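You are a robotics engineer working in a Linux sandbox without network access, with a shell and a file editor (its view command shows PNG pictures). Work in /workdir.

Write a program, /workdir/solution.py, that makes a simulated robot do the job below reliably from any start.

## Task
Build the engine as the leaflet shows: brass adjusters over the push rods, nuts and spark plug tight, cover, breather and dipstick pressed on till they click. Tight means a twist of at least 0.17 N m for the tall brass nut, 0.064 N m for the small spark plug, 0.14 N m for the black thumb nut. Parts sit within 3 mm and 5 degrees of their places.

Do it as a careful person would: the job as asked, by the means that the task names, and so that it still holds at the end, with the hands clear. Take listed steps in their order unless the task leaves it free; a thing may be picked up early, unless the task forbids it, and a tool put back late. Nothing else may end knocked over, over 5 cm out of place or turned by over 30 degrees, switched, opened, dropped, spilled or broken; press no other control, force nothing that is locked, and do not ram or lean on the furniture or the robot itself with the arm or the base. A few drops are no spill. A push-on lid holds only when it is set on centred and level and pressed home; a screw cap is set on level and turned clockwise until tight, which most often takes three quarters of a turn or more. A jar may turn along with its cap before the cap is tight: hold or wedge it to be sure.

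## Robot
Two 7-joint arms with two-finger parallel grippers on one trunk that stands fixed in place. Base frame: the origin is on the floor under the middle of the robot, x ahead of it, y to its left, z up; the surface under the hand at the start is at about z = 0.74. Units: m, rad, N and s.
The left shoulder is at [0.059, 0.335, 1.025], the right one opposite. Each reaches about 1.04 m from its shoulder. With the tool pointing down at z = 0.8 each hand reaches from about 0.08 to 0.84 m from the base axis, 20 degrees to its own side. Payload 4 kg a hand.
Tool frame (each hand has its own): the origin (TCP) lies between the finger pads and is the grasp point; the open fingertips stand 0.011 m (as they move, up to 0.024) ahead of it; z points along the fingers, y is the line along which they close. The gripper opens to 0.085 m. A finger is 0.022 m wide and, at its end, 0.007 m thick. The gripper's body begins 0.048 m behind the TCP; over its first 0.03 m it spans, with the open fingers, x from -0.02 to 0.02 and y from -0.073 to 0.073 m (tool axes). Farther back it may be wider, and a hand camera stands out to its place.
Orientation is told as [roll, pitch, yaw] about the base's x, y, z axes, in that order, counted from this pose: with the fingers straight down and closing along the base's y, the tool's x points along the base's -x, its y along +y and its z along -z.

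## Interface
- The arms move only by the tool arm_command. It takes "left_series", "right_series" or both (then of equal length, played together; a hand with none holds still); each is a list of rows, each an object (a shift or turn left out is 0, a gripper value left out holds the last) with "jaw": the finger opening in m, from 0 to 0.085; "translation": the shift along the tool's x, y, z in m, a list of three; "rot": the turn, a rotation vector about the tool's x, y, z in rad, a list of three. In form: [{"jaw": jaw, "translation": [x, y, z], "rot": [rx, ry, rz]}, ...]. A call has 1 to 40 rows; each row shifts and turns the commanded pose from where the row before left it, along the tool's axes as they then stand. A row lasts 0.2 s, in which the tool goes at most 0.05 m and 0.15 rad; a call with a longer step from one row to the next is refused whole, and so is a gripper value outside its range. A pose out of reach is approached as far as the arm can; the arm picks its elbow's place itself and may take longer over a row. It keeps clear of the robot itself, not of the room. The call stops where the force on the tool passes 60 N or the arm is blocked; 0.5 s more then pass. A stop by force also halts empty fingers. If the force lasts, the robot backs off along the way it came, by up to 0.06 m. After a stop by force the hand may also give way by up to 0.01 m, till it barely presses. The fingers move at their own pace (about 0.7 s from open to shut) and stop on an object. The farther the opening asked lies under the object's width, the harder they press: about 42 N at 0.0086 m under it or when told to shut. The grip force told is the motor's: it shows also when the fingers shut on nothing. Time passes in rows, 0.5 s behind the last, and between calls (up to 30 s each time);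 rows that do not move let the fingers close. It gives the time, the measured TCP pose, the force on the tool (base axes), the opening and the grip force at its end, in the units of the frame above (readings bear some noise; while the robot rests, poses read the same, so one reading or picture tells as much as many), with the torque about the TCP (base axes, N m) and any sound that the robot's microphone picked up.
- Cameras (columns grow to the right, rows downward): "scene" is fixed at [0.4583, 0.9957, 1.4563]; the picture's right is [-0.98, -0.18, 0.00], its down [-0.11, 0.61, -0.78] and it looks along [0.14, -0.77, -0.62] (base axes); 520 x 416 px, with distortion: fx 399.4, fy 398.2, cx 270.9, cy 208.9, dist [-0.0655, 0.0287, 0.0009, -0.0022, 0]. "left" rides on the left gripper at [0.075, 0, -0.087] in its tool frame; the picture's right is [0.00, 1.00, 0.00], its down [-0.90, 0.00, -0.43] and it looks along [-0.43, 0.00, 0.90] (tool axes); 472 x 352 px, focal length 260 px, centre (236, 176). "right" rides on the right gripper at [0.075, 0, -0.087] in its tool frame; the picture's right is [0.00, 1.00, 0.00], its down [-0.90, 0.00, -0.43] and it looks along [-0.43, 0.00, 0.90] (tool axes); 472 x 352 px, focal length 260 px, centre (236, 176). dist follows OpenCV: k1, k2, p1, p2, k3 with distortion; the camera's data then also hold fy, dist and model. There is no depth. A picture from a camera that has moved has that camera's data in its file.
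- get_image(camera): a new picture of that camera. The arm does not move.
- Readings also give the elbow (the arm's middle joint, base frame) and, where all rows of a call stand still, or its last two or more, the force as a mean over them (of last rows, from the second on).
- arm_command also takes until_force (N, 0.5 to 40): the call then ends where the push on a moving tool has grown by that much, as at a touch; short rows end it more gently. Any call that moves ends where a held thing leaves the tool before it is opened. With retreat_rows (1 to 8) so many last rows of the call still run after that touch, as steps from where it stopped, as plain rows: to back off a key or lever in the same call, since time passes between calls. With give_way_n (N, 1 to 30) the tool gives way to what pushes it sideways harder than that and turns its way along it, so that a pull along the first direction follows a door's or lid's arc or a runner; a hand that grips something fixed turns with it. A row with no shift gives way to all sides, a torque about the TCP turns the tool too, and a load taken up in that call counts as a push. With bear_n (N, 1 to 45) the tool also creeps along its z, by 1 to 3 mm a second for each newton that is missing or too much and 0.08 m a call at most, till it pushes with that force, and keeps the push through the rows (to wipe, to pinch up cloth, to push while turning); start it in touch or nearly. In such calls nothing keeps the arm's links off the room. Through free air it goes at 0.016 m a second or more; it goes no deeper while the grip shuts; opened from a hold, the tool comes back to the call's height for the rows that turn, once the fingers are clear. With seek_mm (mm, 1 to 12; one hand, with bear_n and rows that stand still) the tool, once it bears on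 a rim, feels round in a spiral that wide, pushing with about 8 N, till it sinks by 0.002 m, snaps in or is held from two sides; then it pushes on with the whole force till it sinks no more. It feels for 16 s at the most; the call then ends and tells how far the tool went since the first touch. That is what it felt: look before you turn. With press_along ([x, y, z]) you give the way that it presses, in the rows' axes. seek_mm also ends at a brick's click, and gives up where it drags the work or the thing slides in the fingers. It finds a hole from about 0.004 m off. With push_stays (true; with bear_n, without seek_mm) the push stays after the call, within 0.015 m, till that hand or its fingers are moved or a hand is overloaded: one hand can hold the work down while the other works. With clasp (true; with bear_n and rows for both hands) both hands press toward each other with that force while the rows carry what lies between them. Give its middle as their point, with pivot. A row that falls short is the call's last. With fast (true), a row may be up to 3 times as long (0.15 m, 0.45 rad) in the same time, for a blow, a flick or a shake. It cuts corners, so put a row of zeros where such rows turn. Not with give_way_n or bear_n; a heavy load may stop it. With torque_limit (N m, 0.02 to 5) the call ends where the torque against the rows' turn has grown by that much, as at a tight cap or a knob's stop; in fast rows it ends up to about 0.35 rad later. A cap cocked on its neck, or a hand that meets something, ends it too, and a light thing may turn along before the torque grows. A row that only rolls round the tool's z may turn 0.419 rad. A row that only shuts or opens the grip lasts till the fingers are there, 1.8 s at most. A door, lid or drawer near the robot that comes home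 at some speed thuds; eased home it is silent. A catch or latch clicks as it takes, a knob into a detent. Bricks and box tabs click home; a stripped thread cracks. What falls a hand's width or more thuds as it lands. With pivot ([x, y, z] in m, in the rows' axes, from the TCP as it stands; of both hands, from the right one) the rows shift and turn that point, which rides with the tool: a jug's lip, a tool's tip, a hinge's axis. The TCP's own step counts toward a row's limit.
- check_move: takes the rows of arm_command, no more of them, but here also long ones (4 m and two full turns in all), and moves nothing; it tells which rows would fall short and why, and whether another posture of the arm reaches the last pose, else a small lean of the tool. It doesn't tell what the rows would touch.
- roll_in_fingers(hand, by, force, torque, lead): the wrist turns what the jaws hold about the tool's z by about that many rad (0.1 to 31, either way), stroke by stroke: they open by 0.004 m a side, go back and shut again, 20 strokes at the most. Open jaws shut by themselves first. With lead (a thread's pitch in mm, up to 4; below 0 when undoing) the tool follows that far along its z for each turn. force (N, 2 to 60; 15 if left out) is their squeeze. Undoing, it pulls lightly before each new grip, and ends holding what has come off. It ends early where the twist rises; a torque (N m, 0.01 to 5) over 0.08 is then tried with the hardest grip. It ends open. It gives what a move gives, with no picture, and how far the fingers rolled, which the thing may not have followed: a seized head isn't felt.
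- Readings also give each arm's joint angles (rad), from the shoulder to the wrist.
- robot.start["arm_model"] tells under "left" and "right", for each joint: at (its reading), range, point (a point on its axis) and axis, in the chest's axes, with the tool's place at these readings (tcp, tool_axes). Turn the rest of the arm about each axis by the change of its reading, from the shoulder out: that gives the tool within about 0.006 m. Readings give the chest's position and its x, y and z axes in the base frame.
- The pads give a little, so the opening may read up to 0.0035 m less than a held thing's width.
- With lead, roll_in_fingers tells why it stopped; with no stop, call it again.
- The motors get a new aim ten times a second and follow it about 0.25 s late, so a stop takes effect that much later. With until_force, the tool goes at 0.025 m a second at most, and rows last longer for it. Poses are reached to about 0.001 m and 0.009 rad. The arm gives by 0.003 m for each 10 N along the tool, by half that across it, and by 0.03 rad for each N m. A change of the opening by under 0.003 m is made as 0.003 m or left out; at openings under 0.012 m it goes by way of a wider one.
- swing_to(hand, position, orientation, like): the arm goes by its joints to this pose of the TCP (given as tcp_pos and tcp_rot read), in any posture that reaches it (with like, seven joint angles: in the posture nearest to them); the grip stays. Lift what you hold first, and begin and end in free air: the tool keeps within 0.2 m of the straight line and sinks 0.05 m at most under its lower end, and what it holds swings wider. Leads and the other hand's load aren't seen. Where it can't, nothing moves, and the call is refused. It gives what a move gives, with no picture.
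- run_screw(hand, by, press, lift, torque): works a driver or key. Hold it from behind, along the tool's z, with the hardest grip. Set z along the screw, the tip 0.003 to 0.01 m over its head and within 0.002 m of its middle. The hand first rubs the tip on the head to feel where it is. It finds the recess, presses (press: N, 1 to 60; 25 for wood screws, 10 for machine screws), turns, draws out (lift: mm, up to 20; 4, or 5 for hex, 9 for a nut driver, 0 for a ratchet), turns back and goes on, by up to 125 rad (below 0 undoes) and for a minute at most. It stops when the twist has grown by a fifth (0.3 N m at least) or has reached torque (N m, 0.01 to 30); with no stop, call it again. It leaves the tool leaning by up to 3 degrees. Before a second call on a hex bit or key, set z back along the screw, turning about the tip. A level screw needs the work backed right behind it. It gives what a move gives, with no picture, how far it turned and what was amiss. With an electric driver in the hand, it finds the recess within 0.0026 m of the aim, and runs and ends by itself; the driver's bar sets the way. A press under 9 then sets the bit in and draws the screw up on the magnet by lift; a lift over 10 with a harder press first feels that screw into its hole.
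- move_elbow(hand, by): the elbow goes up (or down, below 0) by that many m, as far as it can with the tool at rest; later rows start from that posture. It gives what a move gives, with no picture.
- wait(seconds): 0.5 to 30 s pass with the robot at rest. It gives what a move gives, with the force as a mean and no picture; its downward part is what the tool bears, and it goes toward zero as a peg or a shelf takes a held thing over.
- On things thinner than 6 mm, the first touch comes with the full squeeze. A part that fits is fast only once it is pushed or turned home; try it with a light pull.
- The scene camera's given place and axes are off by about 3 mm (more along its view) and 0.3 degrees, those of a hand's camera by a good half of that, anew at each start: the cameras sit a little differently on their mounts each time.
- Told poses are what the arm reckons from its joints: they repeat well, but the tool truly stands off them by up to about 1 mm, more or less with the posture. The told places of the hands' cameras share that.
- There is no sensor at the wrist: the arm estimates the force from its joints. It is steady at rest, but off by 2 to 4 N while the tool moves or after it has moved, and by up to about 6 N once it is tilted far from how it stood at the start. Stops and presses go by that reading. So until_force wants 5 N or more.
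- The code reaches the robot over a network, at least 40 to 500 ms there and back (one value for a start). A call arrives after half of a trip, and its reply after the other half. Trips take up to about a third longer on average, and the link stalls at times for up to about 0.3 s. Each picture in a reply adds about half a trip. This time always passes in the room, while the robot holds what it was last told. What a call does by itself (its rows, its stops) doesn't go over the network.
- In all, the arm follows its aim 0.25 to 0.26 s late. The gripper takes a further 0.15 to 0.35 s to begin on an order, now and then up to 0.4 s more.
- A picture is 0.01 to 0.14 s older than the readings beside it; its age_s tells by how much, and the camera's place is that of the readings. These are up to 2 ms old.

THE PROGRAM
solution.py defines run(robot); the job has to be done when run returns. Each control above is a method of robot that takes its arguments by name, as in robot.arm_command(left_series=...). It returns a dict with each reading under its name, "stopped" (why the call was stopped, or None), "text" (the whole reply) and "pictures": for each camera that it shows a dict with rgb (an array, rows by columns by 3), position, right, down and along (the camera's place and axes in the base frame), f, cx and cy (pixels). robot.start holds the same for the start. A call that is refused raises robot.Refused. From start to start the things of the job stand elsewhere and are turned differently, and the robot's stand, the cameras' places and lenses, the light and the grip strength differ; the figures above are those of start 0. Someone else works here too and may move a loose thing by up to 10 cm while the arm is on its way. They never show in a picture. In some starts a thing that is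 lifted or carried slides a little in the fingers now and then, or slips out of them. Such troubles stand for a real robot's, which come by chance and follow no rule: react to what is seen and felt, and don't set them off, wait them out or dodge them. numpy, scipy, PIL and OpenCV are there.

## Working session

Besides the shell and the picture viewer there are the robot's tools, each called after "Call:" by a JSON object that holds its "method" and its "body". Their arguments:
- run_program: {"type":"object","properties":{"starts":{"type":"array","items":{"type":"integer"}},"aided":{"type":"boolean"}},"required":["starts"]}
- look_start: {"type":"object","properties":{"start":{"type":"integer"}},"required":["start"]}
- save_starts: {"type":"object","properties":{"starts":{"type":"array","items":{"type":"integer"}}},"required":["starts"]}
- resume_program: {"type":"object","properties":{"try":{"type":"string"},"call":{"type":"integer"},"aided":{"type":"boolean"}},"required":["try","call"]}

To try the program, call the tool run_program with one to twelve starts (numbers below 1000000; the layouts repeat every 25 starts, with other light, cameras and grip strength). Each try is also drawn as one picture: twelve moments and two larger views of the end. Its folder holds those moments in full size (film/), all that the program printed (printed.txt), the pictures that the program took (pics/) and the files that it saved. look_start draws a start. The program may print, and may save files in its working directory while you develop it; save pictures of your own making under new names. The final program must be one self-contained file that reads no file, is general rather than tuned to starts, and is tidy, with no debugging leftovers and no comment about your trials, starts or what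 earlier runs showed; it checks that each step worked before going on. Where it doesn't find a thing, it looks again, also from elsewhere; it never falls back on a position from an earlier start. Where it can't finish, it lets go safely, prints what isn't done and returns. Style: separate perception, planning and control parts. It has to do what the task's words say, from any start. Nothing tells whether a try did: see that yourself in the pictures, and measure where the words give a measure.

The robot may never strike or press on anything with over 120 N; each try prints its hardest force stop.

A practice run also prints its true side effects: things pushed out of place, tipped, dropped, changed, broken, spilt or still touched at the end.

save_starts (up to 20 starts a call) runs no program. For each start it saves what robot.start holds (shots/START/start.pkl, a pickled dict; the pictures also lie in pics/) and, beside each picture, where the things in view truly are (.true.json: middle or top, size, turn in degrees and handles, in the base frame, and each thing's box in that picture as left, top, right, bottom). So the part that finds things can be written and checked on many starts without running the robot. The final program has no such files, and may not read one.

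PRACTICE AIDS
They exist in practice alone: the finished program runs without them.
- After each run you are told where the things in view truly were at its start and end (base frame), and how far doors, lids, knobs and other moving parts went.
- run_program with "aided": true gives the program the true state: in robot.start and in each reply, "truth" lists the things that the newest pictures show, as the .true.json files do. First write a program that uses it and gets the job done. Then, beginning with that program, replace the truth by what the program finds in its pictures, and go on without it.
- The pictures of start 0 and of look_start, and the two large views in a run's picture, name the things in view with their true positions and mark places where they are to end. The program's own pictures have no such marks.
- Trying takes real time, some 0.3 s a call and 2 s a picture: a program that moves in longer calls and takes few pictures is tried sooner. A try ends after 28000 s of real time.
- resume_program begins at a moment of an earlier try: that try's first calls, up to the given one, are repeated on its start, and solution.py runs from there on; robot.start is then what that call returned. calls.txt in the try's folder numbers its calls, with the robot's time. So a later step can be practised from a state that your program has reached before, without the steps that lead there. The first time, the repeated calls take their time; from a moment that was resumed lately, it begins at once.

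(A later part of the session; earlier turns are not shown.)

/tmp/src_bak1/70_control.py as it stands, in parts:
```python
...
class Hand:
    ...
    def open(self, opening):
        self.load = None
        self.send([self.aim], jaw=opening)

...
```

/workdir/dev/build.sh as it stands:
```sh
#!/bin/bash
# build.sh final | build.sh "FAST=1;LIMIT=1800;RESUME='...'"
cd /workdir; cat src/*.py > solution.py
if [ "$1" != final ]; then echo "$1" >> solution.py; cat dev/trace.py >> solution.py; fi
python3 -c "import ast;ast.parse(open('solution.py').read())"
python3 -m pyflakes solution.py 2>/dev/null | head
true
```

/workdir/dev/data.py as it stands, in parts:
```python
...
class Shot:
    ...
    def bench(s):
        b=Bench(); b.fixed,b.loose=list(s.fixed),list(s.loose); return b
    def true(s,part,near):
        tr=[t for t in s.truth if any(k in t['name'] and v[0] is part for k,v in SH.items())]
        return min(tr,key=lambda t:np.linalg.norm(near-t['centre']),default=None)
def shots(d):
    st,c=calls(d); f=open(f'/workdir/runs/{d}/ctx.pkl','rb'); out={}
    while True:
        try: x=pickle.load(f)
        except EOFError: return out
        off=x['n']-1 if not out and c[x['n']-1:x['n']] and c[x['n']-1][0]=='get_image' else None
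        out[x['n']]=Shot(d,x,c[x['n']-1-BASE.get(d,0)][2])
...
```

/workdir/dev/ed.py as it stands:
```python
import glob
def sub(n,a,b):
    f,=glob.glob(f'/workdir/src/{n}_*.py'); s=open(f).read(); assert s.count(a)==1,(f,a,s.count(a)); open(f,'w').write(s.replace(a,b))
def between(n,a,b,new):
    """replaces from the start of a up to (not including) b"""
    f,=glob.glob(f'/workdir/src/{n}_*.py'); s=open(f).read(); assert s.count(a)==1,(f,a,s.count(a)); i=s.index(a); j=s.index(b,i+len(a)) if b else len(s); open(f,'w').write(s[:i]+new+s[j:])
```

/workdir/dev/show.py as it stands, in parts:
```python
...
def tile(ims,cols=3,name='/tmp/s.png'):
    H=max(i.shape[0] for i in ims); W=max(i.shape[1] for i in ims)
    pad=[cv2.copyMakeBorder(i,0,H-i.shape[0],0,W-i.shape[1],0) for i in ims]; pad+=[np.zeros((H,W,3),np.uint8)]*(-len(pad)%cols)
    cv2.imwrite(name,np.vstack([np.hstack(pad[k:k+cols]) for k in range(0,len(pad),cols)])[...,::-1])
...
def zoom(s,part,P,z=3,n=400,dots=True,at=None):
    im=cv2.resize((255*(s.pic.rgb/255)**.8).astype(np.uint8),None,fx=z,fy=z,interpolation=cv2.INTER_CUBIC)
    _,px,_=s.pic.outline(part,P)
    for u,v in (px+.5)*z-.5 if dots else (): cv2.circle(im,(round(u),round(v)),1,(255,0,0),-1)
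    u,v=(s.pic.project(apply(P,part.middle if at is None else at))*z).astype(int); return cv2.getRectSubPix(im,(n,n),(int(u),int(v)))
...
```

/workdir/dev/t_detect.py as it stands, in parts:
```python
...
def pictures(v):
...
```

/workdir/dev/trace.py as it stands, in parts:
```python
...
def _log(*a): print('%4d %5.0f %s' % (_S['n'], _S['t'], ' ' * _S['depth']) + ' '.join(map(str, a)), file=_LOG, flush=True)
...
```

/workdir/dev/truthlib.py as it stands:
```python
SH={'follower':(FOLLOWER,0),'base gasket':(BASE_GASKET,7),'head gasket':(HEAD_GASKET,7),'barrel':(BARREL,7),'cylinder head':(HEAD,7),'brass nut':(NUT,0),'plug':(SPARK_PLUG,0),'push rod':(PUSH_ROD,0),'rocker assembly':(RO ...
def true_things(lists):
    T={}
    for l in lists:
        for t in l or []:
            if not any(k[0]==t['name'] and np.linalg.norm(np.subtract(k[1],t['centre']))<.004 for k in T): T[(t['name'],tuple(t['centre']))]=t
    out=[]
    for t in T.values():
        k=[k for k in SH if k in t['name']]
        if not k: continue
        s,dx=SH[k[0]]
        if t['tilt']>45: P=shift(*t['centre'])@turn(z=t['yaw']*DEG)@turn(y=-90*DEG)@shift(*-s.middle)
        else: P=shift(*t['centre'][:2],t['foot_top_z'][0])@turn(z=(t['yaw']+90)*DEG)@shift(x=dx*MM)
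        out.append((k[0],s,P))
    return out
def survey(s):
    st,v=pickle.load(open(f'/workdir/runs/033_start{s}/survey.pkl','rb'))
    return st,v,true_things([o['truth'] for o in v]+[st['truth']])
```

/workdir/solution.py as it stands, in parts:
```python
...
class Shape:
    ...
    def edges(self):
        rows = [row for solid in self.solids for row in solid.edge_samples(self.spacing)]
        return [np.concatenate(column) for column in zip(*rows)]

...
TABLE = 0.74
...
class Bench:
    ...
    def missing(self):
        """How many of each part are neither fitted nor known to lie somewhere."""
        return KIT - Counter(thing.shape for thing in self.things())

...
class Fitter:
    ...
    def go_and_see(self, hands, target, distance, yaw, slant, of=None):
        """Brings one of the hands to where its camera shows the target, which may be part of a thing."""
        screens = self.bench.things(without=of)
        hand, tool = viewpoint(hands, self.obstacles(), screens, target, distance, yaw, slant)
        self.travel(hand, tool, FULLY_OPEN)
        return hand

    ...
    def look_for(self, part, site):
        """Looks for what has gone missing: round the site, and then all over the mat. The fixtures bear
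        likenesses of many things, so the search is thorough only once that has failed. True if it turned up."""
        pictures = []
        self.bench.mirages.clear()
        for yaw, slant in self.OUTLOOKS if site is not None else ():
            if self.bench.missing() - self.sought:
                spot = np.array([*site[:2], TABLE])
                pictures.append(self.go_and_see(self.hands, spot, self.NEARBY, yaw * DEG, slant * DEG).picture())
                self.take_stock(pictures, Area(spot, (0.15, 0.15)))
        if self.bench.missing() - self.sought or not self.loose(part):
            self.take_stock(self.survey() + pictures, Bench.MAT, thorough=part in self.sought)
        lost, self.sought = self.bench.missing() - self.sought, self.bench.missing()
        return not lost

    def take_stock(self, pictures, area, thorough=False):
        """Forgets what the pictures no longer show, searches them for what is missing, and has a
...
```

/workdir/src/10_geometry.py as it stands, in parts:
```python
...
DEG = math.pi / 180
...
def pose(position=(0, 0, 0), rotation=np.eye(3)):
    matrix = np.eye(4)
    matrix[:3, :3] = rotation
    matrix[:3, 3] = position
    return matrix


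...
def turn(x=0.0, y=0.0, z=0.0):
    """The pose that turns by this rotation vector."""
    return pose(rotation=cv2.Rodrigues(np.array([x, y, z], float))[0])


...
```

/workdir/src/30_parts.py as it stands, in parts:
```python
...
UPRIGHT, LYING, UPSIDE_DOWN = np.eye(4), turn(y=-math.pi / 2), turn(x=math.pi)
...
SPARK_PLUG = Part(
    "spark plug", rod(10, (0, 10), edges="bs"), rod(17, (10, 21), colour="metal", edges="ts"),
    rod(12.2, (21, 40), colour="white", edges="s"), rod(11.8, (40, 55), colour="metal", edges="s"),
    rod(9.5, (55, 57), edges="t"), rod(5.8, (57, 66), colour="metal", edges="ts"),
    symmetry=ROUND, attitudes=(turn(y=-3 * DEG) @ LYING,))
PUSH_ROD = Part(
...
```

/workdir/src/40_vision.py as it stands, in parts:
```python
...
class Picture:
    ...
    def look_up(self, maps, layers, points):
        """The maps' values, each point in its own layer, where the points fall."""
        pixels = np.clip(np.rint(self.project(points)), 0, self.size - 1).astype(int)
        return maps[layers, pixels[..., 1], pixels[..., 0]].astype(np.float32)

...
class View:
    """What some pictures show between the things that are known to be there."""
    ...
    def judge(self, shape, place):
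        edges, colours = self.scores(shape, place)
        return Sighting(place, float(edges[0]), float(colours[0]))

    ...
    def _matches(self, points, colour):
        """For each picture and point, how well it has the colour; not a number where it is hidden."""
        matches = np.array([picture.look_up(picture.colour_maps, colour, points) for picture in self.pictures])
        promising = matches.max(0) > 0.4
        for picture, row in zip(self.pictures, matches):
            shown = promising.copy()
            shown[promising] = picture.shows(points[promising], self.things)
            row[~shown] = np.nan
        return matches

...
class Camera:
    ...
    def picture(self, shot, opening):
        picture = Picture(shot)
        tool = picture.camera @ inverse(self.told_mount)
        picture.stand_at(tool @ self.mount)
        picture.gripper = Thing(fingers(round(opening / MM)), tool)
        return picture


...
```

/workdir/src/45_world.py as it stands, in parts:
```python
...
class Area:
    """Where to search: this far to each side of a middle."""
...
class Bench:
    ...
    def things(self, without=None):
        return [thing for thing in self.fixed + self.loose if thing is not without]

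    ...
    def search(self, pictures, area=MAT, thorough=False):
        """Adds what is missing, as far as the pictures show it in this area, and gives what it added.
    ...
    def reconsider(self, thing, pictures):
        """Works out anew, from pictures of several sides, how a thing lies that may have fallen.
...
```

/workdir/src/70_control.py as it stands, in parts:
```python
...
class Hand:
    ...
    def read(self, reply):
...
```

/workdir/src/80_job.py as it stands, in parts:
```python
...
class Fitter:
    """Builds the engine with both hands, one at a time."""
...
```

```bash
cd /workdir && awk '$1>=133 && $1<=235' runs/051_start254/log.txt | cut -c1-160 | grep -v refine; echo; awk '$1>=85 && $1<=184' runs/051_start259/log.txt | cut -c1-160| grep -v refine
```

```text
 133   369 review -> rocker lead 0.42 moved [ 0.2 -0.8  0. ] 1deg score 0.69 T[ 0.5 -1.2  0.4] tilt 90/90
 133   369 X lay (1,) rocker right [421.5 187.2 768.5]-149/45 > [354.1 119.8 778.4]180/-45 aside c5.8 w16 p14,14
 133   369 pick_up rocker right [421.5 187.2 768.5]-149/45 > [354.1 119.8 778.4]180/-45 aside c5.8 w16 p14,14
 134   372     ! move_elbow ['left hand out of reach, approached as far as the arm can: row 1', 'by 0.11']
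 139   388  review -> rocker lead 1.00 moved [-0.1  1.6  0. ] 1deg score 0.74 T[0.4 0.3 0.4] tilt 90/90
 144   399  grasp -> w 16.0 off [49.6 0.4 -50.7](0.1 -0.3 0.3)
 144   399 set_down [340.0 119.8 772.3](127.3 -127.3 -0.0)
 163   448 reconsider -> True rocker [341.1 119.6 772.3] moved [ 1.1 -0.1  0. ] score 0.64 T[ 0.1 -0.1  0.2] tilt 180/180
 166   474  take_stock [341.1 119.9 740. ] h0 ['rocker']
 166   474   search -> rocker [341.0 119.4 740.0] tilt 0 T[-0.  -0.3  0.2] tilt 180/0
 179   536   reconsider -> True rocker [340.9 119.6 772.3] moved [-0.   0.2  0. ] score 0.64 T[-0.1 -0.1  0.2] tilt 180/180
 179   536 choose -> rocker right [355.0 119.7 778.4]0/45 > [548.7 -60.9 768.5]-60/-45 aside c14.0 w16 p14,14
 179   536  choose -> rocker right [355.0 119.7 778.4]0/45 > [548.7 -60.9 768.5]-60/-45 aside c14.0 w16 p14,14
 182   566  review -> rocker lead 0.01 moved [ 0.2 -0.8  0. ] 0deg score 0.71 T[ 0.1 -0.9  0.2] tilt 180/180
 183   569     ! move_elbow ['by 0.08']
 186   577  review -> rocker lead 0.04 moved [0.1 0.2 0. ] 0deg score 0.70 T[ 0.2 -0.8  0.2] tilt 180/180
 189   584  review -> rocker lead 0.01 moved [-0.1  0.2  0. ] 0deg score 0.66 T[ 0.1 -0.5  0.2] tilt 180/180
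 189   584  pick_up rocker right [355.2 119.3 778.4]0/45 > [548.7 -60.9 768.5]-60/-45 aside c14.0 w16 p14,14
 192   591   review -> rocker lead 1.00 moved [-0.1 -0.4  0. ] 0deg score 0.62 T[-0.  -1.   0.2] tilt 180/180
 197   602   grasp -> w 16.0 off [50.3 -0.3 -48.9](-0.2 0.0 0.2)
 197   602  set_down [551.7 -66.1 754.4](-29.6 110.4 -110.4)
 203   618 choose -> rocker right [567.8 -94.0 765.5]-60/45 > [550.2 -74.6 772.2]-30/-45 aside c8.2 w49 p14,14
 203   618  choose -> rocker right [567.8 -94.0 765.5]-60/45 > [550.2 -74.6 772.2]-30/-45 aside c8.2 w49 p14,14
 206   623  review -> rocker lead 0.40 moved [ 0.5 -0.8  0. ] 1deg score 0.69 T[ 0.5 -0.8  0.4] tilt 90/90
 206   623  pick_up rocker right [569.4 -97.1 762.3]-61/60 > [553.0 -76.3 774.7]-30/-30 aside c8.1 w49 p14,14
 209   629   review -> rocker lead 1.00 moved [ 0.2 -0.2  0. ] 0deg score 0.53 T[ 0.7 -1.1  0.4] tilt 90/90
 214   640   grasp -> w 48.7 off [60.4 -0.1 -34.4](0.1 -0.1 0.2)
 214   640  set_down [559.9 -80.2 740.0](-0.0 -0.0 -120.0)
 220   655 choose -> rocker left [562.0 -76.6 781.8]60/15 > [593.3 149.9 954.8]-180/15 final c0.5 w28 p14,14
 225   668 review -> rocker lead 0.16 moved [-0.9 -1.3  0. ] 0deg score 0.71 T[-0.9 -1.3  0.1] tilt 0/0
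 225   668 pick_up rocker left [561.1 -77.8 781.8]60/15 > [593.3 149.9 954.8]-180/15 final c0.5 w28 p14,14
 228   672  review -> rocker lead 1.00 moved [ 0.1 -0.1  0. ] 0deg score 0.73 T[-0.8 -1.4  0.1] tilt 0/0
 233   683  grasp -> w 28.3 off [18.8 0.3 -67.5](0.1 0.3 -0.2)
 234   683 sight_load -> 0.52/1.00 mid [-0.2  0.   0.1] turn [ 0.  0. -0.] T[-0.9 -1.3  0.2] tilt 0/0
 234   683 X HELD rocker

  85   247 review -> rocker lead 0.41 moved [ 0.8 -1.   0. ] 1deg score 0.69 T[ 0.8 -0.3  0.4] tilt 90/90
  85   247 X lay (1,) rocker right [389.8 79.0 768.5]-59/-45 > [407.3 47.9 778.4]-60/45 aside c3.9 w16 p14,14
  85   247 pick_up rocker right [389.8 79.0 768.5]-59/-45 > [407.3 47.9 778.4]-60/45 aside c3.9 w16 p14,14
  88   252  review -> rocker lead 1.00 moved [-0.4  0.4  0. ] 0deg score 0.56 T[0.4 0.1 0.4] tilt 90/90
  93   263  grasp -> w 15.9 off [-49.3 -0.2 -50.7](0.2 -0.3 0.1)
  93   263 set_down [400.2 60.1 772.3](173.9 46.6 0.0)
 112   311 reconsider -> True rocker [400.6 60.7 772.3] moved [0.4 0.6 0. ] score 0.67 T[0.4 0.6 0.2] tilt 180/180
 115   340  take_stock [400.4  60.6 740. ] h0 ['rocker']
 115   340   search -> rocker [400.4 61.4 740.0] tilt 0 T[0.1 1.3 0.2] tilt 180/0
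 128   395   reconsider -> True rocker [400.7 60.7 772.3] moved [ 0.3 -0.7  0. ] score 0.69 T[0.5 0.5 0.2] tilt 180/180
 128   395 choose -> rocker right [407.7 48.4 778.4]-60/45 > [429.1 -120.6 768.5]-60/-45 aside c13.8 w16 p14,14
 128   395  choose -> rocker right [407.7 48.4 778.4]-60/45 > [429.1 -120.6 768.5]-60/-45 aside c13.8 w16 p14,14
 131   426  review -> rocker lead 0.00 moved [ 0.5 -0.2  0. ] 179deg score 0.69 T[1.  0.3 0.2] tilt 180/180
 134   432  review -> rocker lead 0.01 moved [-0.4 -0.2  0. ] 179deg score 0.70 T[0.7 0.1 0.2] tilt 180/180
 137   439  review -> rocker lead 0.03 moved [-0.1  0.1  0. ] 0deg score 0.70 T[0.6 0.2 0.2] tilt 180/180
 137   439  pick_up rocker right [407.8 48.1 778.4]-60/45 > [429.1 -120.6 768.5]-60/-45 aside c14.0 w16 p14,14
 140   447   review -> rocker lead 1.00 moved [ 0.  -0.2  0. ] 0deg score 0.65 T[ 0.6 -0.   0.2] tilt 180/180
 145   458   grasp -> w 15.9 off [49.9 0.4 -50.3](-0.1 0.3 -0.1)
 145   458  set_down [432.1 -125.9 754.4](87.8 23.5 23.5)
 146   460      ! move_elbow ['by 0.04']
 152   475 choose -> rocker right [448.2 -153.8 765.5]-60/45 > [434.6 -130.2 772.2]-60/-45 aside c8.2 w49 p14,14
 152   475  choose -> rocker right [448.2 -153.8 765.5]-60/45 > [434.6 -130.2 772.2]-60/-45 aside c8.2 w49 p14,14
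 155   481  review -> rocker lead 0.40 moved [ 0.1 -0.   0. ] 0deg score 0.67 T[ 1.1 -0.   0.4] tilt 90/90
 155   481  pick_up rocker right [448.3 -153.8 765.5]-60/45 > [325.8 -30.4 772.2]-120/-45 aside c8.1 w49 p14,14
 158   486   review -> rocker lead 1.00 moved [-0.8 -0.1  0. ] 0deg score 0.56 T[ 0.2 -0.1  0.4] tilt 90/90
 163   498   grasp -> w 48.8 off [50.3 -0.7 -49.4](0.0 0.3 -0.1)
 163   498  set_down [320.2 -40.1 740.0](0.0 0.0 -30.0)
 169   514 choose -> rocker left [320.2 -40.1 782.4]150/0 > [547.9 100.5 955.4]180/0 final c0.3 w28 p14,14
 174   527 review -> rocker lead 0.17 moved [0.2 1.  0. ] 0deg score 0.75 T[ 0.2 -0.   0.1] tilt 0/0
 174   527 pick_up rocker left [320.4 -39.2 782.4]150/0 > [547.9 100.5 955.4]180/0 final c0.3 w28 p14,14
 177   531  review -> rocker lead 1.00 moved [-0.  -0.1  0. ] 0deg score 0.75 T[ 0.2 -0.1  0.1] tilt 0/0
 182   542  grasp -> w 28.5 off [0.2 0.2 -69.8](-0.1 0.2 0.0)
 183   542 sight_load -> 0.61/0.96 mid [ 0.2  0.  -0. ] turn [ 0. -0. -0.] T[-0.6  0.1  0. ] tilt 0/0
 183   542 X HELD rocker
```

```bash
cd /workdir && export OMP_NUM_THREADS=1 && python3 - <<'E'
exec(open('/workdir/dev/ed.py').read())
sub(30,"attitudes=(turn(y=-3 * DEG) @ LYING,))","attitudes=(turn(y=-3 * DEG) @ LYING, UPRIGHT))")
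sub(40,'''        matches = np.array([picture.look_up(picture.colour_maps, colour, points) for picture in self.pictures])
        promising = matches.max(0) > 0.4
''','''        matches = np.reshape([picture.look_up(picture.colour_maps, colour, points) for picture in self.pictures],
                             (len(self.pictures), len(points)))
        promising = (matches > 0.4).any(0)
''')
E
cat >> dev/hooks.py <<'E'
_b0 = Fitter.build
def _b1(f):
    try: _b0(f)
    except Trouble: raise
    except Exception: _log(_tb.format_exc()); raise
Fitter.build = _b1
E
dev/build.sh "FAST=1"; cat dev/data.py; cat dev/ctxhook.py; (python3 dev/t_route.py 100 101 102 103 104 105 > /tmp/ra.txt & python3 dev/t_route.py 106 107 108 109 110 111 > /tmp/rb.txt; wait); cat /tmp/ra.txt /tmp/rb.txt > /tmp/route_new.txt; diff <(tr ' ' '\n' < /tmp/route_after.txt) <(tr ' ' '\n' < /tmp/route_new.txt) | grep '^[<>]' | grep -v '[0-9]s$' | head -40
```

```text
"""dataset of the pictures in traced runs, rebuilt with the current src"""
exec(open('/workdir/dev/replay.py').read()); loadsrc(globals()); exec(open('/workdir/dev/truthlib.py').read())
np.set_printoptions(suppress=True,precision=1,linewidth=200)
PARTS={p.name:p for p in Bench.SEARCH_ORDER}
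class Shot:
    def __init__(s,d,x,o):
        s.d=d; s.__dict__.update(x); s.o=o; s.truth=o.get('truth') or []
        T=lambda l:[Thing(PARTS[n],P) for n,P in l or []]
        s.fixed,s.loose=T(s.fixed),T(s.loose); s.load=s.load and (Load(PARTS[s.load[0]],*s.load[1:]) if len(s.load)>2 else T([s.load])[0]); s.part=STEPS[s.step].part if s.step is not None else None
    @cached_property
    def pic(s):
        c=Camera(); c.__dict__.update(s.cam); return c.picture(dec(s.o)['pictures'][s.side],s.opening)
    def bench(s):
        b=Bench(); b.fixed,b.loose=list(s.fixed),list(s.loose); return b
    def true(s,part,near):
        tr=[t for t in s.truth if any(k in t['name'] and v[0] is part for k,v in SH.items())]
        return min(tr,key=lambda t:np.linalg.norm(near-t['centre']),default=None)
def shots(d):
    st,c=calls(d); f=open(f'/workdir/runs/{d}/ctx.pkl','rb'); out={}
    while True:
        try: x=pickle.load(f)
        except EOFError: return out
        off=x['n']-1 if not out and c[x['n']-1:x['n']] and c[x['n']-1][0]=='get_image' else None
        out[x['n']]=Shot(d,x,c[x['n']-1-BASE.get(d,0)][2])
BASE={}
import sys as _sys
_CTX = open(globals().get('CTXFILE', 'ctx.pkl'), 'wb')
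_pic0 = Hand.picture
def _ctx_picture(h):
    r = _pic0(h); f = _S['f']; fr = _sys._getframe(1); names = []
    while fr: names.append(fr.f_code.co_name); fr = fr.f_back
    ser = lambda ts: [(t.shape.name, t.pose.copy()) for t in ts]
    _pk.dump(dict(n=_S['n'], side=h.side, opening=h.opening, cam=dict(h.camera.__dict__), stack=[n for n in names if hasattr(Fitter, n)], step=f and min(len(STEPS) - len(f.to_do), len(STEPS) - 1),
                  load=h.load and (*ser([h.load])[0], h.load.pinch, h.load.down), fixed=f and ser(f.bench.fixed), loose=f and ser(f.bench.loose)), _CTX); _CTX.flush()
    return r
Hand.picture = _ctx_picture
```

```bash
cd /workdir && export OMP_NUM_THREADS=1 && wc -c /tmp/route_after.txt /tmp/route_new.txt && cat > /tmp/t2.py <<'E'
exec(open('/workdir/dev/show.py').read())
import time
ims=[]
for d,n0 in (('051_start257',226),('051_start259',483)):
    S=shots(d); ns=[n for n in sorted(S) if n>n0][:3]
    for k in range(1,4):
        s=S[ns[k-1]]; b=s.bench(); t=s.true(SPARK_PLUG,np.zeros(3)); t0=time.time()
        pics=[S[n].pic for n in ns[:k]]
        found=b.search(pics,Area(np.array(t['centre']),(.15,.15)))
        print(d,k,t['centre'],[(x.shape.name,x.middle*1e3,x.pose[2,2].round(2),round(View(pics,b.things(x)).judge(x.shape,x.pose).score,2)) for x in found],'%.0fs'%(time.time()-t0))
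        if found:
            ims.append(zoom(s,found[0].shape,found[0].pose,z=3,n=300))
            if k==3: print(b.reconsider(found[0],pics),found[0].middle*1e3,b.reconsider(found[0],[]))
tile(ims,3)
E
python3 /tmp/t2.py
```

```text
 8926 /tmp/route_after.txt
 8926 /tmp/route_new.txt
17852 total
051_start257 1 [0.323, -0.143, 0.773] [('spark plug', array([ 321.6, -142.2,  773. ]), np.float64(1.0), 0.66)] 0s
051_start257 2 [0.323, -0.143, 0.773] [('spark plug', array([ 323.5, -141.8,  773. ]), np.float64(1.0), 0.68)] 1s
051_start257 3 [0.323, -0.143, 0.773] [('spark plug', array([ 322.7, -143. ,  773. ]), np.float64(1.0), 0.65)] 2s
True [ 322.7 -143.   773. ] False
051_start259 1 [0.322, 0.257, 0.773] [('spark plug', array([324. , 258.6, 773. ]), np.float64(1.0), 0.61)] 0s
051_start259 2 [0.322, 0.257, 0.773] [('spark plug', array([322.3, 259. , 773. ]), np.float64(1.0), 0.72)] 1s
051_start259 3 [0.322, 0.257, 0.773] [('spark plug', array([322.1, 259.3, 773. ]), np.float64(1.0), 0.7)] 2s
True [322.1 259.3 773. ] False
```

```bash
cd /workdir && cat src/10_geometry.py src/50_kinematics.py
```

```text
import copy
import itertools
import math
from collections import Counter
from contextlib import suppress
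from dataclasses import dataclass, replace
from functools import cached_property, lru_cache, partial

import cv2
import numpy as np
from numpy.linalg import inv as inverse
from scipy import ndimage
from scipy.spatial.transform import Rotation

# =============================================================================
# Geometry. Poses are 4 x 4 matrices in the base frame; lengths are in metres.
# =============================================================================

MM = 1e-3
DEG = math.pi / 180
UP = np.array([0.0, 0.0, 1.0])
FINGERS_DOWN = np.diag([-1.0, 1.0, -1.0, 1.0])


class Trouble(Exception):
    """A step did not go as planned. The site, if there is one, is where to look what happened."""

    def __init__(self, message, site=None):
        super().__init__(message)
        self.site = site


def pose(position=(0, 0, 0), rotation=np.eye(3)):
    matrix = np.eye(4)
    matrix[:3, :3] = rotation
    matrix[:3, 3] = position
    return matrix


def shift(x=0.0, y=0.0, z=0.0):
    return pose((x, y, z))


def turn(x=0.0, y=0.0, z=0.0):
    """The pose that turns by this rotation vector."""
    return pose(rotation=cv2.Rodrigues(np.array([x, y, z], float))[0])


def apply(frame, points):
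    return np.asarray(points) @ frame[:3, :3].T + frame[:3, 3]


def unit(vectors):
    return vectors / np.maximum(np.linalg.norm(vectors, axis=-1, keepdims=True), 1e-12)


def wrap(angle, period=2 * math.pi):
    return (angle + period / 2) % period - period / 2


def rotation_vector(frame):
    return Rotation.from_matrix(frame[:3, :3]).as_rotvec()


def yaw_of(frame):
    return math.atan2(frame[1, 0], frame[0, 0])


def heading(tool):
    """The yaw of a tool pose whose fingers close along a level line."""
    return math.atan2(-tool[0, 1], tool[1, 1])


def gap(first, second):
    """The distance and the angle between two poses."""
    step = inverse(first) @ second
    return np.linalg.norm(step[:3, 3]), np.linalg.norm(rotation_vector(step))


def swing(start, end):
    """The shortest rotation vector that takes one direction to another."""
    axis = np.cross(start, end)
    return unit(axis) * math.atan2(np.linalg.norm(axis), np.dot(start, end))


def tool_pose(position, yaw=0.0, pitch=0.0):
    """Fingers down, turned by yaw; a pitch above 0 points the camera more steeply down."""
    return shift(*position) @ turn(z=yaw) @ turn(y=pitch) @ FINGERS_DOWN


def raised(frame, height):
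    return shift(z=height) @ frame


def at_height(frame, z):
    return raised(frame, z - frame[2, 3])


def straightened(tool):
    """The nearest pose with the fingers straight down."""
    return pose(tool[:3, 3], (turn(*swing(tool[:3, 2], -UP)) @ tool)[:3, :3])


def spun(frame, angle, point):
    """The pose after a turn about the vertical through the point."""
    return shift(*point) @ turn(z=angle) @ shift(*-point) @ frame


def glide(start, end, step=0.045, step_angle=0.14, extra_turns=0):
    """Poses on the straight way to end; z swings the short way while the tool rolls about it."""
    lean = swing(start[:3, 2], end[:3, 2])
    roll = yaw_of(inverse(turn(*lean) @ start) @ end) + 2 * math.pi * extra_turns
    way = end[:3, 3] - start[:3, 3]
    count = max(1, math.ceil(max(np.linalg.norm(way) / step,
                                 math.hypot(np.linalg.norm(lean), roll) / step_angle)))
    return [pose(start[:3, 3] + way * s, (turn(*lean * s) @ start @ turn(z=roll * s))[:3, :3])
            for s in np.arange(1, count + 1) / count]


# =============================================================================
# Planning: what the arms can reach.
# =============================================================================

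class Kinematics:
    """One arm as shoulder, elbow and wrist, with the elbow free to swivel about their line."""

    LIMITS = np.array([3.05, 2.19, 3.05, 2.53, 3.05, 2.04, 3.05])
    UPPER_ARM, FOREARM, HAND = 0.4208, 0.3143, 0.309

    def __init__(self, start, side):
        chest = np.array(start["chest position"])
        points = np.array(start["arm_model"][side]["point"]) + chest
        self.shoulder = np.array([points[0, 0], points[0, 1], points[1, 2]])
        self.outward = 1 if side == "left" else -1
        self.handy = np.array([0.48, 0.2 * self.outward, TABLE])
        self.parking = tool_pose((0.42, 0.68 * self.outward, 1.0), 150 * DEG * self.outward)
        self.signs = np.array([-1, 1, 1, 1, 1, 1, 1] if side == "left" else [1, 1, -1, 1, -1, 1, -1])

    def wrists(self, tools):
        """The way from the shoulder to the wrist for each of the tool poses."""
        tools = np.asarray(tools).reshape(-1, 4, 4)
        return tools[:, :3, 3] - self.HAND * tools[:, :3, 2] - self.shoulder

    def solve(self, tools, swivel=0.3):
        """The joint angles and the reach to spare for each of the tool poses."""
        tools, to_wrist = np.asarray(tools).reshape(-1, 4, 4), self.wrists(tools)
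        span, along = np.linalg.norm(to_wrist, axis=1), unit(to_wrist)
        upward = unit(UP - along * along[:, 2:])
        sideways = self.outward * np.cross(upward, along)
        spare = self.UPPER_ARM + self.FOREARM - span
        span = np.clip(span, 0.15, self.UPPER_ARM + self.FOREARM - 0.001)
        foot = (self.UPPER_ARM ** 2 - self.FOREARM ** 2 + span ** 2) / (2 * span)
        height = np.sqrt(self.UPPER_ARM ** 2 - foot ** 2)
        out = math.cos(swivel) * upward + math.sin(swivel) * sideways
        upper = along * foot[:, None] + out * height[:, None]
        fore = unit(along * span[:, None] - upper)
        hinge = unit(np.cross(upper, fore))
        hand = np.stack([np.cross(hinge, fore), hinge, fore], 1) @ tools[:, :3, :3]
        level = unit(np.cross(UP, upper))
        angles = np.stack([
            np.arctan2(upper[:, 1], upper[:, 0]),
            np.arccos(np.clip(unit(upper)[:, 2], -1, 1)),
            np.arctan2(np.sum(np.cross(level, hinge) * unit(upper), 1), np.sum(level * hinge, 1)),
            np.arccos(np.clip(np.sum(unit(upper) * fore, 1), -1, 1)),
            np.arctan2(hand[:, 1, 2], hand[:, 0, 2]),
            np.arccos(np.clip(hand[:, 2, 2], -1, 1)),
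            np.arctan2(-hand[:, 2, 1], hand[:, 2, 0])], 1)
        return angles * self.signs, spare

    def forearms(self, tools):
        """Points along the forearm for each of the tool poses."""
        bearing, slope = (self.solve(tools)[0] * self.signs)[:, :2].T
        elbows = self.UPPER_ARM * np.stack([np.sin(slope) * np.cos(bearing), np.sin(slope) * np.sin(bearing),
                                            np.cos(slope)], 1)
        return self.shoulder + np.linspace(self.wrists(tools), elbows, 8, axis=1)[:, 1:]

    def ease(self, tools, roll_matters=True):
        """From 1 (comfortable) down to 0 (at the arm's limits) and below, for each tool pose."""
        angles, spare = self.solve(tools)
        room = self.LIMITS - np.abs(angles)
        lean = angles[:, 1] * np.cos(angles[:, 2])  # at 0 the shoulder may turn over
        off_chest = np.linalg.norm(self.wrists(tools)[:, ::2], axis=1)
        terms = [spare / 0.05, (off_chest - 0.17) / 0.1, (lean - 0.1) / 0.2, (room[:, 3] - 0.1) / 0.3,
                 (room[:, 4] - 0.7) / 0.6, (room[:, 5] - 0.05) / 0.2, (angles[:, 5] - 0.3) / 0.3]
        if roll_matters:
            terms.append((room[:, 6] - 0.2) / 0.5)
        return np.minimum(np.min(terms, 0), 1.0)

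    def elbow_sag(self, tool, joints):
        """How far the elbow is under its highest place for this tool pose."""
        return self.UPPER_ARM * (math.cos(self.solve(tool, swivel=0)[0][0, 1]) - math.cos(joints[1]))

    def way(self, start, roll, targets, step):
        """Poses straight from target to target, rolling the way that keeps the last joint,
        now at roll, off its stops."""
        poses = [start]
        for target in targets:
            options = []
            for turns in (0, 1, -1):
                leg = glide(poses[-1], target, step, extra_turns=turns)
                rolls = np.unwrap(self.solve([poses[-1]] + leg)[0][:, 6])
                rolls += roll - rolls[0]
                options.append((max(np.abs(rolls[1:]).max(), self.LIMITS[6] - 0.1), len(leg), leg, rolls[-1]))
            _, _, leg, roll = min(options, key=lambda option: option[:2])
            poses += leg
        return poses[1:]
```

```bash
cd /workdir && cat src/20_shapes.py
```

```text
# =============================================================================
# Shapes: what the camera looks for and what the hand keeps clear of.
# =============================================================================

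# Ranges of log(red / green), log(blue / green) and log(green), each less that of the mat.
COLOURS = {"mat": ((-0.1, 0.11), (-0.12, 0.1), (-0.9, 0.6)),
           "metal": ((0.14, 0.36), (0.03, 0.28), (-1.5, 9)),
           "mirror": ((-0.1, 9), (-0.14, 0.3), (-1.5, 9)),
           "black": ((0.09, 0.42), (-0.05, 0.32), (-9, -0.4)),
           "slate": ((0.13, 0.31), (0.08, 0.3), (-0.7, -0.1)),
           "white": ((0.15, 0.36), (0, 0.24), (-0.3, 9)),
           "yellow": ((0.26, 0.63), (-9, -0.2), (-9, 9)),
           "olive": ((0, 0.63), (-9, -0.16), (-9, 9)),
           "wood": ((0.35, 0.58), (-0.4, -0.1), (-0.7, 0.3)),
           "copper": ((0.6, 1.0), (-0.65, -0.18), (-9, 9)),
           "red": ((0.6, 9), (-0.17, 0.35), (-9, 9)),
           "blue": ((-9, 0.1), (0.28, 9), (-9, 9))}
COLOUR_NUMBERS = {name: number for number, name in enumerate(COLOURS)}
# Steep faces of steel and brass mirror what is round them, and so take on these colours.
STEEP_COLOURS = np.array([COLOUR_NUMBERS[{"metal": "mirror", "yellow": "olive"}.get(name, name)] for name in COLOURS])


def rounded_outline(half, corner):
    """The corners, anticlockwise, of a rectangle with rounded corners; a circle at most."""
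    angles = (np.arange(24) + 0.5) * math.pi / 12
    spokes = np.stack([np.cos(angles), np.sin(angles)], 1)
    if corner == 0:
        return np.sign(spokes[::6]) * half
    return np.sign(spokes) * (np.array(half) - corner) + spokes * corner


def along_outline(outline, spacing):
    """Evenly spread points on a closed outline, with the direction that it runs there."""
    sides = np.roll(outline, -1, 0) - outline
    ends = np.cumsum(np.linalg.norm(sides, axis=1))
    count = max(10, round(ends[-1] / spacing))
    runs = (np.arange(count) + 0.5) * ends[-1] / count
    side = np.searchsorted(ends, runs)
    tangents = unit(sides[side])
    return np.roll(outline, -1, 0)[side] - tangents * (ends[side] - runs)[:, None], tangents


def lifted(flat, z=0.0):
    return np.column_stack([flat, np.broadcast_to(z, len(flat))])


class Solid:
    """A prism along its own z with a rounded rectangle as its section. Sizes are given in mm.

    edges names those that show well: t(op rim), b(ottom rim) and s(ides). With no height
    it is a hole or a mark on a face that looks up.
    """

    def __init__(self, xs, ys, zs, corner=0.0, colour=None, edges="tbs", frame=np.eye(4)):
        bounds = np.array([xs, ys, zs], float) * MM
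        self.frame = frame @ shift(*bounds.mean(1))
        self.to_local = inverse(self.frame)
        self.half = (bounds[:, 1] - bounds[:, 0]) / 2
        self.corner, self.colour, self.edges = corner * MM, colour, edges
        self.outline = rounded_outline(self.half[:2], self.corner)
        sides = unit(np.roll(self.outline, -1, 0) - self.outline)
        self.normals = np.vstack([np.cross(lifted(sides), UP), UP, -UP])
        self.offsets = np.r_[np.sum(self.normals[:-2, :2] * self.outline, 1), self.half[2], self.half[2]]
        self.corners = apply(self.frame, np.vstack([lifted(self.outline, z) for z in (self.half[2], -self.half[2])]))

    def distance(self, points):
        """How far the points lie outside; below 0 inside."""
        beyond = np.abs(apply(self.to_local, points)) - self.half
        flat = beyond[..., :2] + self.corner
        aside = (np.linalg.norm(np.maximum(flat, 0), axis=-1) + np.minimum(flat.max(-1), 0)
                 - self.corner)
        above = beyond[..., 2]
        return (np.hypot(np.maximum(aside, 0), np.maximum(above, 0))
                + np.minimum(np.maximum(aside, above), 0))

    def hides(self, points, eye):
        """Which of the points it hides from the eye."""
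        inside = self.offsets - 0.25 * MM
        start = apply(self.to_local, points) @ self.normals.T - inside
        end = apply(self.to_local, eye) @ self.normals.T - inside
        with np.errstate(divide="ignore", invalid="ignore"):
            crossing = start / (start - end)
        enters = np.where(start > 0, np.where(end < 0, crossing, 2.0), 0.0).max(1)
        leaves = np.where((start <= 0) & (end > 0), crossing, 1.0).min(1)
        return enters < leaves

    def edge_samples(self, spacing):
        """Rows of point, tangent and the normals of the two faces that meet there, and
        whether the edge is a crease, which shows inside the silhouette too."""
        rows = []
        points, tangents = along_outline(self.outline, spacing)
        outward = np.cross(lifted(tangents), UP)
        for name, side in (("t", 1), ("b", -1)):
            if name in self.edges:
                cap = np.tile(UP * side, (len(points), 1))
                rows.append([lifted(points, side * self.half[2]), lifted(tangents),
                             outward if self.half[2] else cap, cap, np.ones(len(points), bool)])
        if "s" in self.edges:
            count, walls = max(1, round(2 * self.half[2] / spacing)), self.normals[:-2]
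            for z in ((np.arange(count) + 0.5) * 2 / count - 1) * self.half[2]:
                rows.append([lifted(self.outline, z), np.tile(UP, (len(walls), 1)), walls,
                             np.roll(walls, 1, 0), np.zeros(len(walls), bool)])
        return [[apply(self.frame, row[0])] + [v @ self.frame[:3, :3].T for v in row[1:4]] + [row[4]]
                for row in rows]

    def face_samples(self, spacing, inset=0.0):
        """Points spread over the surface, at least inset from its edges, and their normals."""
        def spread(half):
            count = max(2, math.ceil(2 * (half - inset) / spacing) + 1)
            return np.linspace(-1, 1, count) * max(half - inset, 0)
        rim, tangents = along_outline(self.outline, spacing)
        points = [lifted(rim, z) for z in spread(self.half[2])] if self.half[2] > inset else []
        normals = [np.cross(lifted(tangents), UP)] * len(points)
        grid = np.array(list(itertools.product(spread(self.half[0]), spread(self.half[1]))))
        grid = grid[(grid @ self.normals[:-2, :2].T <= self.offsets[:-2] - inset + 1e-6).all(1)]
        grid = np.vstack([grid, [[0, 0]]])
        for side in (1, -1) if self.half[2] else (1,):
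            points.append(lifted(grid, side * self.half[2]))
            normals.append(np.tile(UP * side, (len(grid), 1)))
        return apply(self.frame, np.vstack(points)), np.vstack(normals) @ self.frame[:3, :3].T


def rod(diameter, zs, x=0.0, y=0.0, **looks):
    radius = diameter / 2
    return Solid((x - radius, x + radius), (y - radius, y + radius), zs, radius, **looks)


def hole(diameter, z, x=0.0, y=0.0, **looks):
    return rod(diameter, (z, z), x, y, edges="t", **looks)


class Shape:
    """Solids that make up one thing, with samples of its edges and faces."""

    def __init__(self, *solids, spacing=1.5):
        self.solids, self.spacing = solids, spacing * MM
        self.bodies = [solid for solid in solids if solid.half[2] > 0]
        self.hull = np.vstack([body.corners for body in self.bodies])
        self.middle = (self.hull.min(0) + self.hull.max(0)) / 2
        self.radius = np.linalg.norm(self.hull - self.middle, axis=1).max()

    @cached_property
    def edges(self):
        rows = [row for solid in self.solids for row in solid.edge_samples(self.spacing)]
        return [np.concatenate(column) for column in zip(*rows)]

    @cached_property
    def skin(self):
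        return np.vstack([body.face_samples(2.5 * MM)[0] for body in self.bodies])

    @cached_property
    def patches(self):
        """Points on the faces of known colour, with their normals and colours."""
        rows = []
        for solid in filter(lambda solid: solid.colour, self.solids):
            points, normals = solid.face_samples(1.5 * self.spacing, inset=0.8 * self.spacing)
            rows.append((points, normals, np.full(len(points), COLOUR_NUMBERS[solid.colour])))
        points, normals, colours = (np.concatenate(column) for column in zip(*rows))
        bare = self.distance(points + MM * normals) > 0.5 * MM
        for opening in filter(lambda solid: not solid.half[2] and not solid.colour, self.solids):
            bare &= opening.distance(points) > 0.5 * self.spacing
        return points[bare], normals[bare], colours[bare]

    def distance(self, points):
        return np.min([body.distance(points) for body in self.bodies], 0)

    def hides(self, points, eye):
        """Which of the points it hides from the eye."""
        hidden = np.zeros(len(points), bool)
        behind = np.flatnonzero(passes_near(points, eye, self.middle, self.radius))
        for body in self.bodies if len(behind) else ():
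            near = behind[passes_near(points[behind], eye, body.frame[:3, 3], np.linalg.norm(body.half))]
            if len(near):
                hidden[near] |= body.hides(points[near], eye)
        return hidden

    def visible_edges(self, eye):
        """The edge points that show from the eye, and their tangents."""
        points, tangents, first, second, crease = self.edges
        facing = [np.sum(normals * (eye - points), 1) > 0 for normals in (first, second)]
        shown = np.flatnonzero(np.where(crease, facing[0] | facing[1], facing[0] ^ facing[1]))
        shown = shown[~self.hides(points[shown], eye)]
        return points[shown], tangents[shown]

    def visible_patches(self, place, eye, most=60):
        """Some of its coloured points that face the eye when it is at this pose, and their colours."""
        points, normals, colours = self.patches
        eye = apply(inverse(place), eye)
        facing = some_of(np.flatnonzero(np.sum(normals * unit(eye - points), 1) > 0.4), 4 * most)
        shown = some_of(facing[~self.hides(points[facing], eye)], most)
        steep = normals[shown] @ place[2, :3] < 0.4
        return apply(place, points[shown]), np.where(steep, STEEP_COLOURS[colours[shown]], colours[shown])


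def passes_near(points, eye, centre, radius):
    """Which of the lines from the eye to the points touch the sphere."""
    rays = points - eye
    shares = np.clip(rays @ (centre - eye) / np.einsum("ij,ij->i", rays, rays), 0, 1)
    misses = rays * shares[:, None] - (centre - eye)
    return np.einsum("ij,ij->i", misses, misses) < radius ** 2


def some_of(items, most):
    """At most so many of the items, spread over them without falling into their rhythm."""
    if len(items) <= most:
        return items
    return items[(np.arange(most) * 0.618034 % 1 * len(items)).astype(int)]


@dataclass(eq=False)
class Thing:
    """A shape at a pose."""
    shape: Shape
    pose: np.ndarray

    def distance(self, points):
        return self.shape.distance(apply(inverse(self.pose), points))

    def hides(self, points, eye):
        to_local = inverse(self.pose)
        return self.shape.hides(apply(to_local, points), apply(to_local, eye))

    @property
    def middle(self):
        return apply(self.pose, self.shape.middle)

    @property
    def lowest(self):
        return apply(self.pose, self.shape.hull)[:, 2].min()

    def is_like(self, other):
        """Whether the other is of the same kind and in much the same place."""
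        reach = 5 * MM + self.shape.radius / 2
        return other.shape is self.shape and math.dist(self.middle[:2], other.middle[:2]) < reach


@dataclass(eq=False)
class Load(Thing):
    """A thing in the fingers, with the point that they pinch and the way that was down
    when they took it, all in the tool's frame."""
    pinch: np.ndarray
    down: np.ndarray
```

```bash
cd /workdir && export OMP_NUM_THREADS=1 && python3 - <<'E'
exec(open('/workdir/dev/ed.py').read())
sub(10,'import copy\n','''"""Builds the model engine from its kit, in the order of the leaflet.

The hand cameras find the parts by matching their shapes to colours and edges. For each step a
planner picks a hand and a hold, with new grips on the mat where one carry is not enough. The hand
eases the part in by feel, a picture confirms its place, and it is screwed tight or pressed on.

Sections: geometry, shapes and the kit, perception, planning, control, the job.
"""
import copy
''')
sub(80,'''            if self.bench.missing() - self.sought:
                spot = np.array([*site[:2], TABLE])
                pictures.append(self.go_and_see(self.hands, spot, self.NEARBY, yaw * DEG, slant * DEG).picture())
                self.take_stock(pictures, Area(spot, (0.15, 0.15)))
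''','''            if self.bench.missing() - self.sought:
                with suppress(Trouble):
                    spot = np.array([*site[:2], TABLE])
                    pictures.append(self.go_and_see(self.hands, spot, self.NEARBY, yaw * DEG, slant * DEG).picture())
                    self.take_stock(pictures, Area(spot, (0.15, 0.15)))
''')
E
dev/build.sh final; awk 'length>120' solution.py; wc -l solution.py; python3 -c "import solution; print(len(solution.STEPS))"; grep -n -i -E "start[s ]|trial|run [0-9]|debug|open\(" solution.py | head -20; cp solution.py /tmp/final_v2.py; mkdir -p dev/versions; cp solution.py dev/versions/final_v2.py; rm -rf __pycache__
```

```text
2358 solution.py
18
124:    return [pose(start[:3, 3] + way * s, (turn(*lean * s) @ start @ turn(z=roll * s))[:3, :3])
206:        start = apply(self.to_local, points) @ self.normals.T - inside
209:            crossing = start / (start - end)
210:        enters = np.where(start > 0, np.where(end < 0, crossing, 2.0), 0.0).max(1)
211:        leaves = np.where((start <= 0) & (end > 0), crossing, 1.0).min(1)
```

Call:
{"method": "run_program", "body": {"starts": [12,13,14,15]}}

```text
start 12: the program ran to its end; ended at 2663 s after 793 calls; force stops 0; side effects: none; picture: runs/052_start12/film.png
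truly, at the start (base frame, m): cam follower middle [0.744, -0.208, 0.754], turned -164.0 degrees; push rod middle [0.7, -0.291, 0.791], turned -90.0 degrees; cam follower middle [0.74, 0.002, 0.754], turned -68.0 degrees; push rod middle [0.7, -0.333, 0.791], turned -90.0 degrees; yellow base gasket middle [0.699, 0.283, 0.753], turned -89.0 degrees; cylinder barrel middle [0.421, 0.233, 0.768], turned -131.0 degrees; copper head gasket middle [0.7, 0.418, 0.753], turned -93.0 degrees; finned cylinder head middle [0.43, 0.438, 0.774], turned -85.0 degrees; rocker assembly middle [0.434, -0.252, 0.756], turned 11.0 degrees; tall brass nut middle [0.518, -0.22, 0.751], turned -113.0 degrees; tall brass nut middle [0.766, -0.452, 0.751], turned -143.0 degrees; tall brass nut middle [0.589, -0.271, 0.751], turned 139.0 degrees; tall brass nut middle [0.631, -0.114, 0.751], turned 150.0 degrees; small spark plug middle [0.7, -0.249, 0.78], turned -90.0 degrees; black thumb nut middle [0.635, -0.483, 0.747], turned 98.0 degrees; red rocker cover middle [0.394, -0.364, 0.762], turned 30.0 degrees
truly, at the end (base frame, m): yellow base gasket middle [0.563, 0.05, 0.821], turned -90.0 degrees; cylinder barrel middle [0.563, 0.05, 0.849], turned -90.0 degrees; copper head gasket middle [0.564, 0.05, 0.878], turned -90.0 degrees; finned cylinder head middle [0.563, 0.05, 0.913], turned -90.0 degrees; tall brass nut middle [0.54, 0.01, 0.92], turned -62.0 degrees; red rocker cover middle [0.548, 0.05, 0.935], turned -90.0 degrees; blue breather middle [0.6, -0.058, 0.824], turned 11.0 degrees; yellow dipstick middle [0.538, -0.058, 0.823], turned -75.0 degrees
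barrel: the barrel slipped out
brass nut: the fingers did not close on the brass nut as they should
rocker: the rocker slipped out
rocker: the rocker slipped out

start 13: the program ran to its end; ended at 2478 s after 702 calls; force stops 0; side effects: none; picture: runs/052_start13/film.png
truly, at the start (base frame, m): cam follower middle [0.749, -0.122, 0.754], turned 37.0 degrees; push rod middle [0.7, -0.341, 0.791], turned -90.0 degrees; cam follower middle [0.592, -0.311, 0.754], turned 139.0 degrees; push rod middle [0.7, -0.383, 0.791], turned -90.0 degrees; yellow base gasket middle [0.701, 0.227, 0.753], turned -85.0 degrees; cylinder barrel middle [0.412, 0.194, 0.768], turned -101.0 degrees; copper head gasket middle [0.7, 0.368, 0.753], turned -93.0 degrees; finned cylinder head middle [0.472, 0.373, 0.774], turned 104.0 degrees; rocker assembly middle [0.315, -0.28, 0.756], turned -53.0 degrees; tall brass nut middle [0.438, -0.1, 0.751], turned 139.0 degrees; tall brass nut middle [0.457, -0.417, 0.751], turned 139.0 degrees; tall brass nut middle [0.737, -0.479, 0.751], turned -81.0 degrees; tall brass nut middle [0.722, -0.024, 0.751], turned -121.0 degrees; small spark plug middle [0.7, -0.299, 0.78], turned -90.0 degrees; black thumb nut middle [0.717, -0.075, 0.747], turned 172.0 degrees; red rocker cover middle [0.819, -0.347, 0.762], turned 77.0 degrees
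truly, at the end (base frame, m): yellow base gasket middle [0.563, 0.0, 0.821], turned -90.0 degrees; cylinder barrel middle [0.563, 0.0, 0.849], turned -90.0 degrees; copper head gasket middle [0.563, 0.0, 0.878], turned -90.0 degrees; finned cylinder head middle [0.563, 0.001, 0.913], turned -90.0 degrees; tall brass nut middle [0.54, -0.04, 0.92], turned -63.0 degrees; tall brass nut middle [0.6, -0.04, 0.92], turned -101.0 degrees; small spark plug middle [0.6, 0.001, 0.927], turned -91.0 degrees; red rocker cover middle [0.548, 0.0, 0.935], turned 90.0 degrees; blue breather middle [0.6, -0.108, 0.824], turned 57.0 degrees; yellow dipstick middle [0.538, -0.108, 0.823], turned -61.0 degrees
brass nut: the fingers did not close on the brass nut as they should

start 14: the program ran to its end; ended at 2444 s after 760 calls; force stops 0; side effects: none; picture: runs/052_start14/film.png
truly, at the start (base frame, m): cam follower middle [0.351, -0.013, 0.754], turned -109.0 degrees; push rod middle [0.7, -0.241, 0.791], turned -90.0 degrees; cam follower middle [0.469, -0.002, 0.754], turned -145.0 degrees; push rod middle [0.7, -0.283, 0.791], turned -90.0 degrees; yellow base gasket middle [0.703, 0.331, 0.753], turned -88.0 degrees; cylinder barrel middle [0.39, 0.231, 0.768], turned 71.0 degrees; copper head gasket middle [0.698, 0.474, 0.753], turned -96.0 degrees; finned cylinder head middle [0.5, 0.465, 0.774], turned -122.0 degrees; rocker assembly middle [0.506, -0.096, 0.756], turned 88.0 degrees; tall brass nut middle [0.706, 0.061, 0.751], turned -83.0 degrees; tall brass nut middle [0.549, -0.299, 0.751], turned 80.0 degrees; tall brass nut middle [0.83, -0.12, 0.751], turned -66.0 degrees; tall brass nut middle [0.711, 0.132, 0.751],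 turned -131.0 degrees; small spark plug middle [0.7, -0.199, 0.78], turned -90.0 degrees; black thumb nut middle [0.722, -0.055, 0.747], turned 71.0 degrees; red rocker cover middle [0.794, -0.411, 0.762], turned 125.0 degrees
truly, at the end (base frame, m): cylinder barrel middle [0.563, 0.099, 0.849], turned -90.0 degrees; finned cylinder head middle [0.563, 0.1, 0.913], turned -90.0 degrees; tall brass nut middle [0.6, 0.06, 0.92], turned 83.0 degrees; tall brass nut middle [0.6, 0.14, 0.92], turned -156.0 degrees; tall brass nut middle [0.54, 0.06, 0.92], turned -106.0 degrees; small spark plug middle [0.6, 0.1, 0.927], turned -44.0 degrees; red rocker cover middle [0.547, 0.099, 0.935], turned 90.0 degrees; blue breather middle [0.6, -0.008, 0.824], turned 110.0 degrees; yellow dipstick middle [0.538, -0.008, 0.823], turned -67.0 degrees
head gasket: the head gasket slipped out
head gasket: the head gasket slipped out
brass nut: the fingers did not close on the brass nut as they should

start 15: the program ran to its end; ended at 2313 s after 673 calls; force stops 0; side effects: none; picture: runs/052_start15/film.png
truly, at the start (base frame, m): cam follower middle [0.43, 0.185, 0.754], turned 39.0 degrees; push rod middle [0.75, -0.141, 0.791], turned -90.0 degrees; cam follower middle [0.701, -0.1, 0.754], turned 84.0 degrees; push rod middle [0.75, -0.183, 0.791], turned -90.0 degrees; yellow base gasket middle [0.75, 0.432, 0.753], turned -88.0 degrees; cylinder barrel middle [0.782, 0.147, 0.768], turned 115.0 degrees; copper head gasket middle [0.75, 0.568, 0.753], turned -93.0 degrees; finned cylinder head middle [0.529, 0.441, 0.774], turned 156.0 degrees; rocker assembly middle [0.604, -0.055, 0.756], turned 152.0 degrees; tall brass nut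 middle [0.587, -0.184, 0.751], turned -68.0 degrees; tall brass nut middle [0.671, 0.004, 0.751], turned -28.0 degrees; tall brass nut middle [0.486, 0.042, 0.751], turned -156.0 degrees; tall brass nut middle [0.549, -0.256, 0.751], turned 164.0 degrees; small spark plug middle [0.75, -0.099, 0.78], turned -90.0 degrees; black thumb nut middle [0.775, -0.295, 0.747], turned 43.0 degrees; red rocker cover middle [0.467, -0.075, 0.762], turned 122.0 degrees
truly, at the end (base frame, m): yellow base gasket middle [0.613, 0.199, 0.821], turned -90.0 degrees; cylinder barrel middle [0.613, 0.2, 0.849], turned -90.0 degrees; finned cylinder head middle [0.614, 0.2, 0.913], turned -90.0 degrees; blue breather middle [0.65, 0.092, 0.824], turned 112.0 degrees; yellow dipstick middle [0.588, 0.092, 0.823], turned -102.0 degrees
brass nut: the brass nut is not where it was
```

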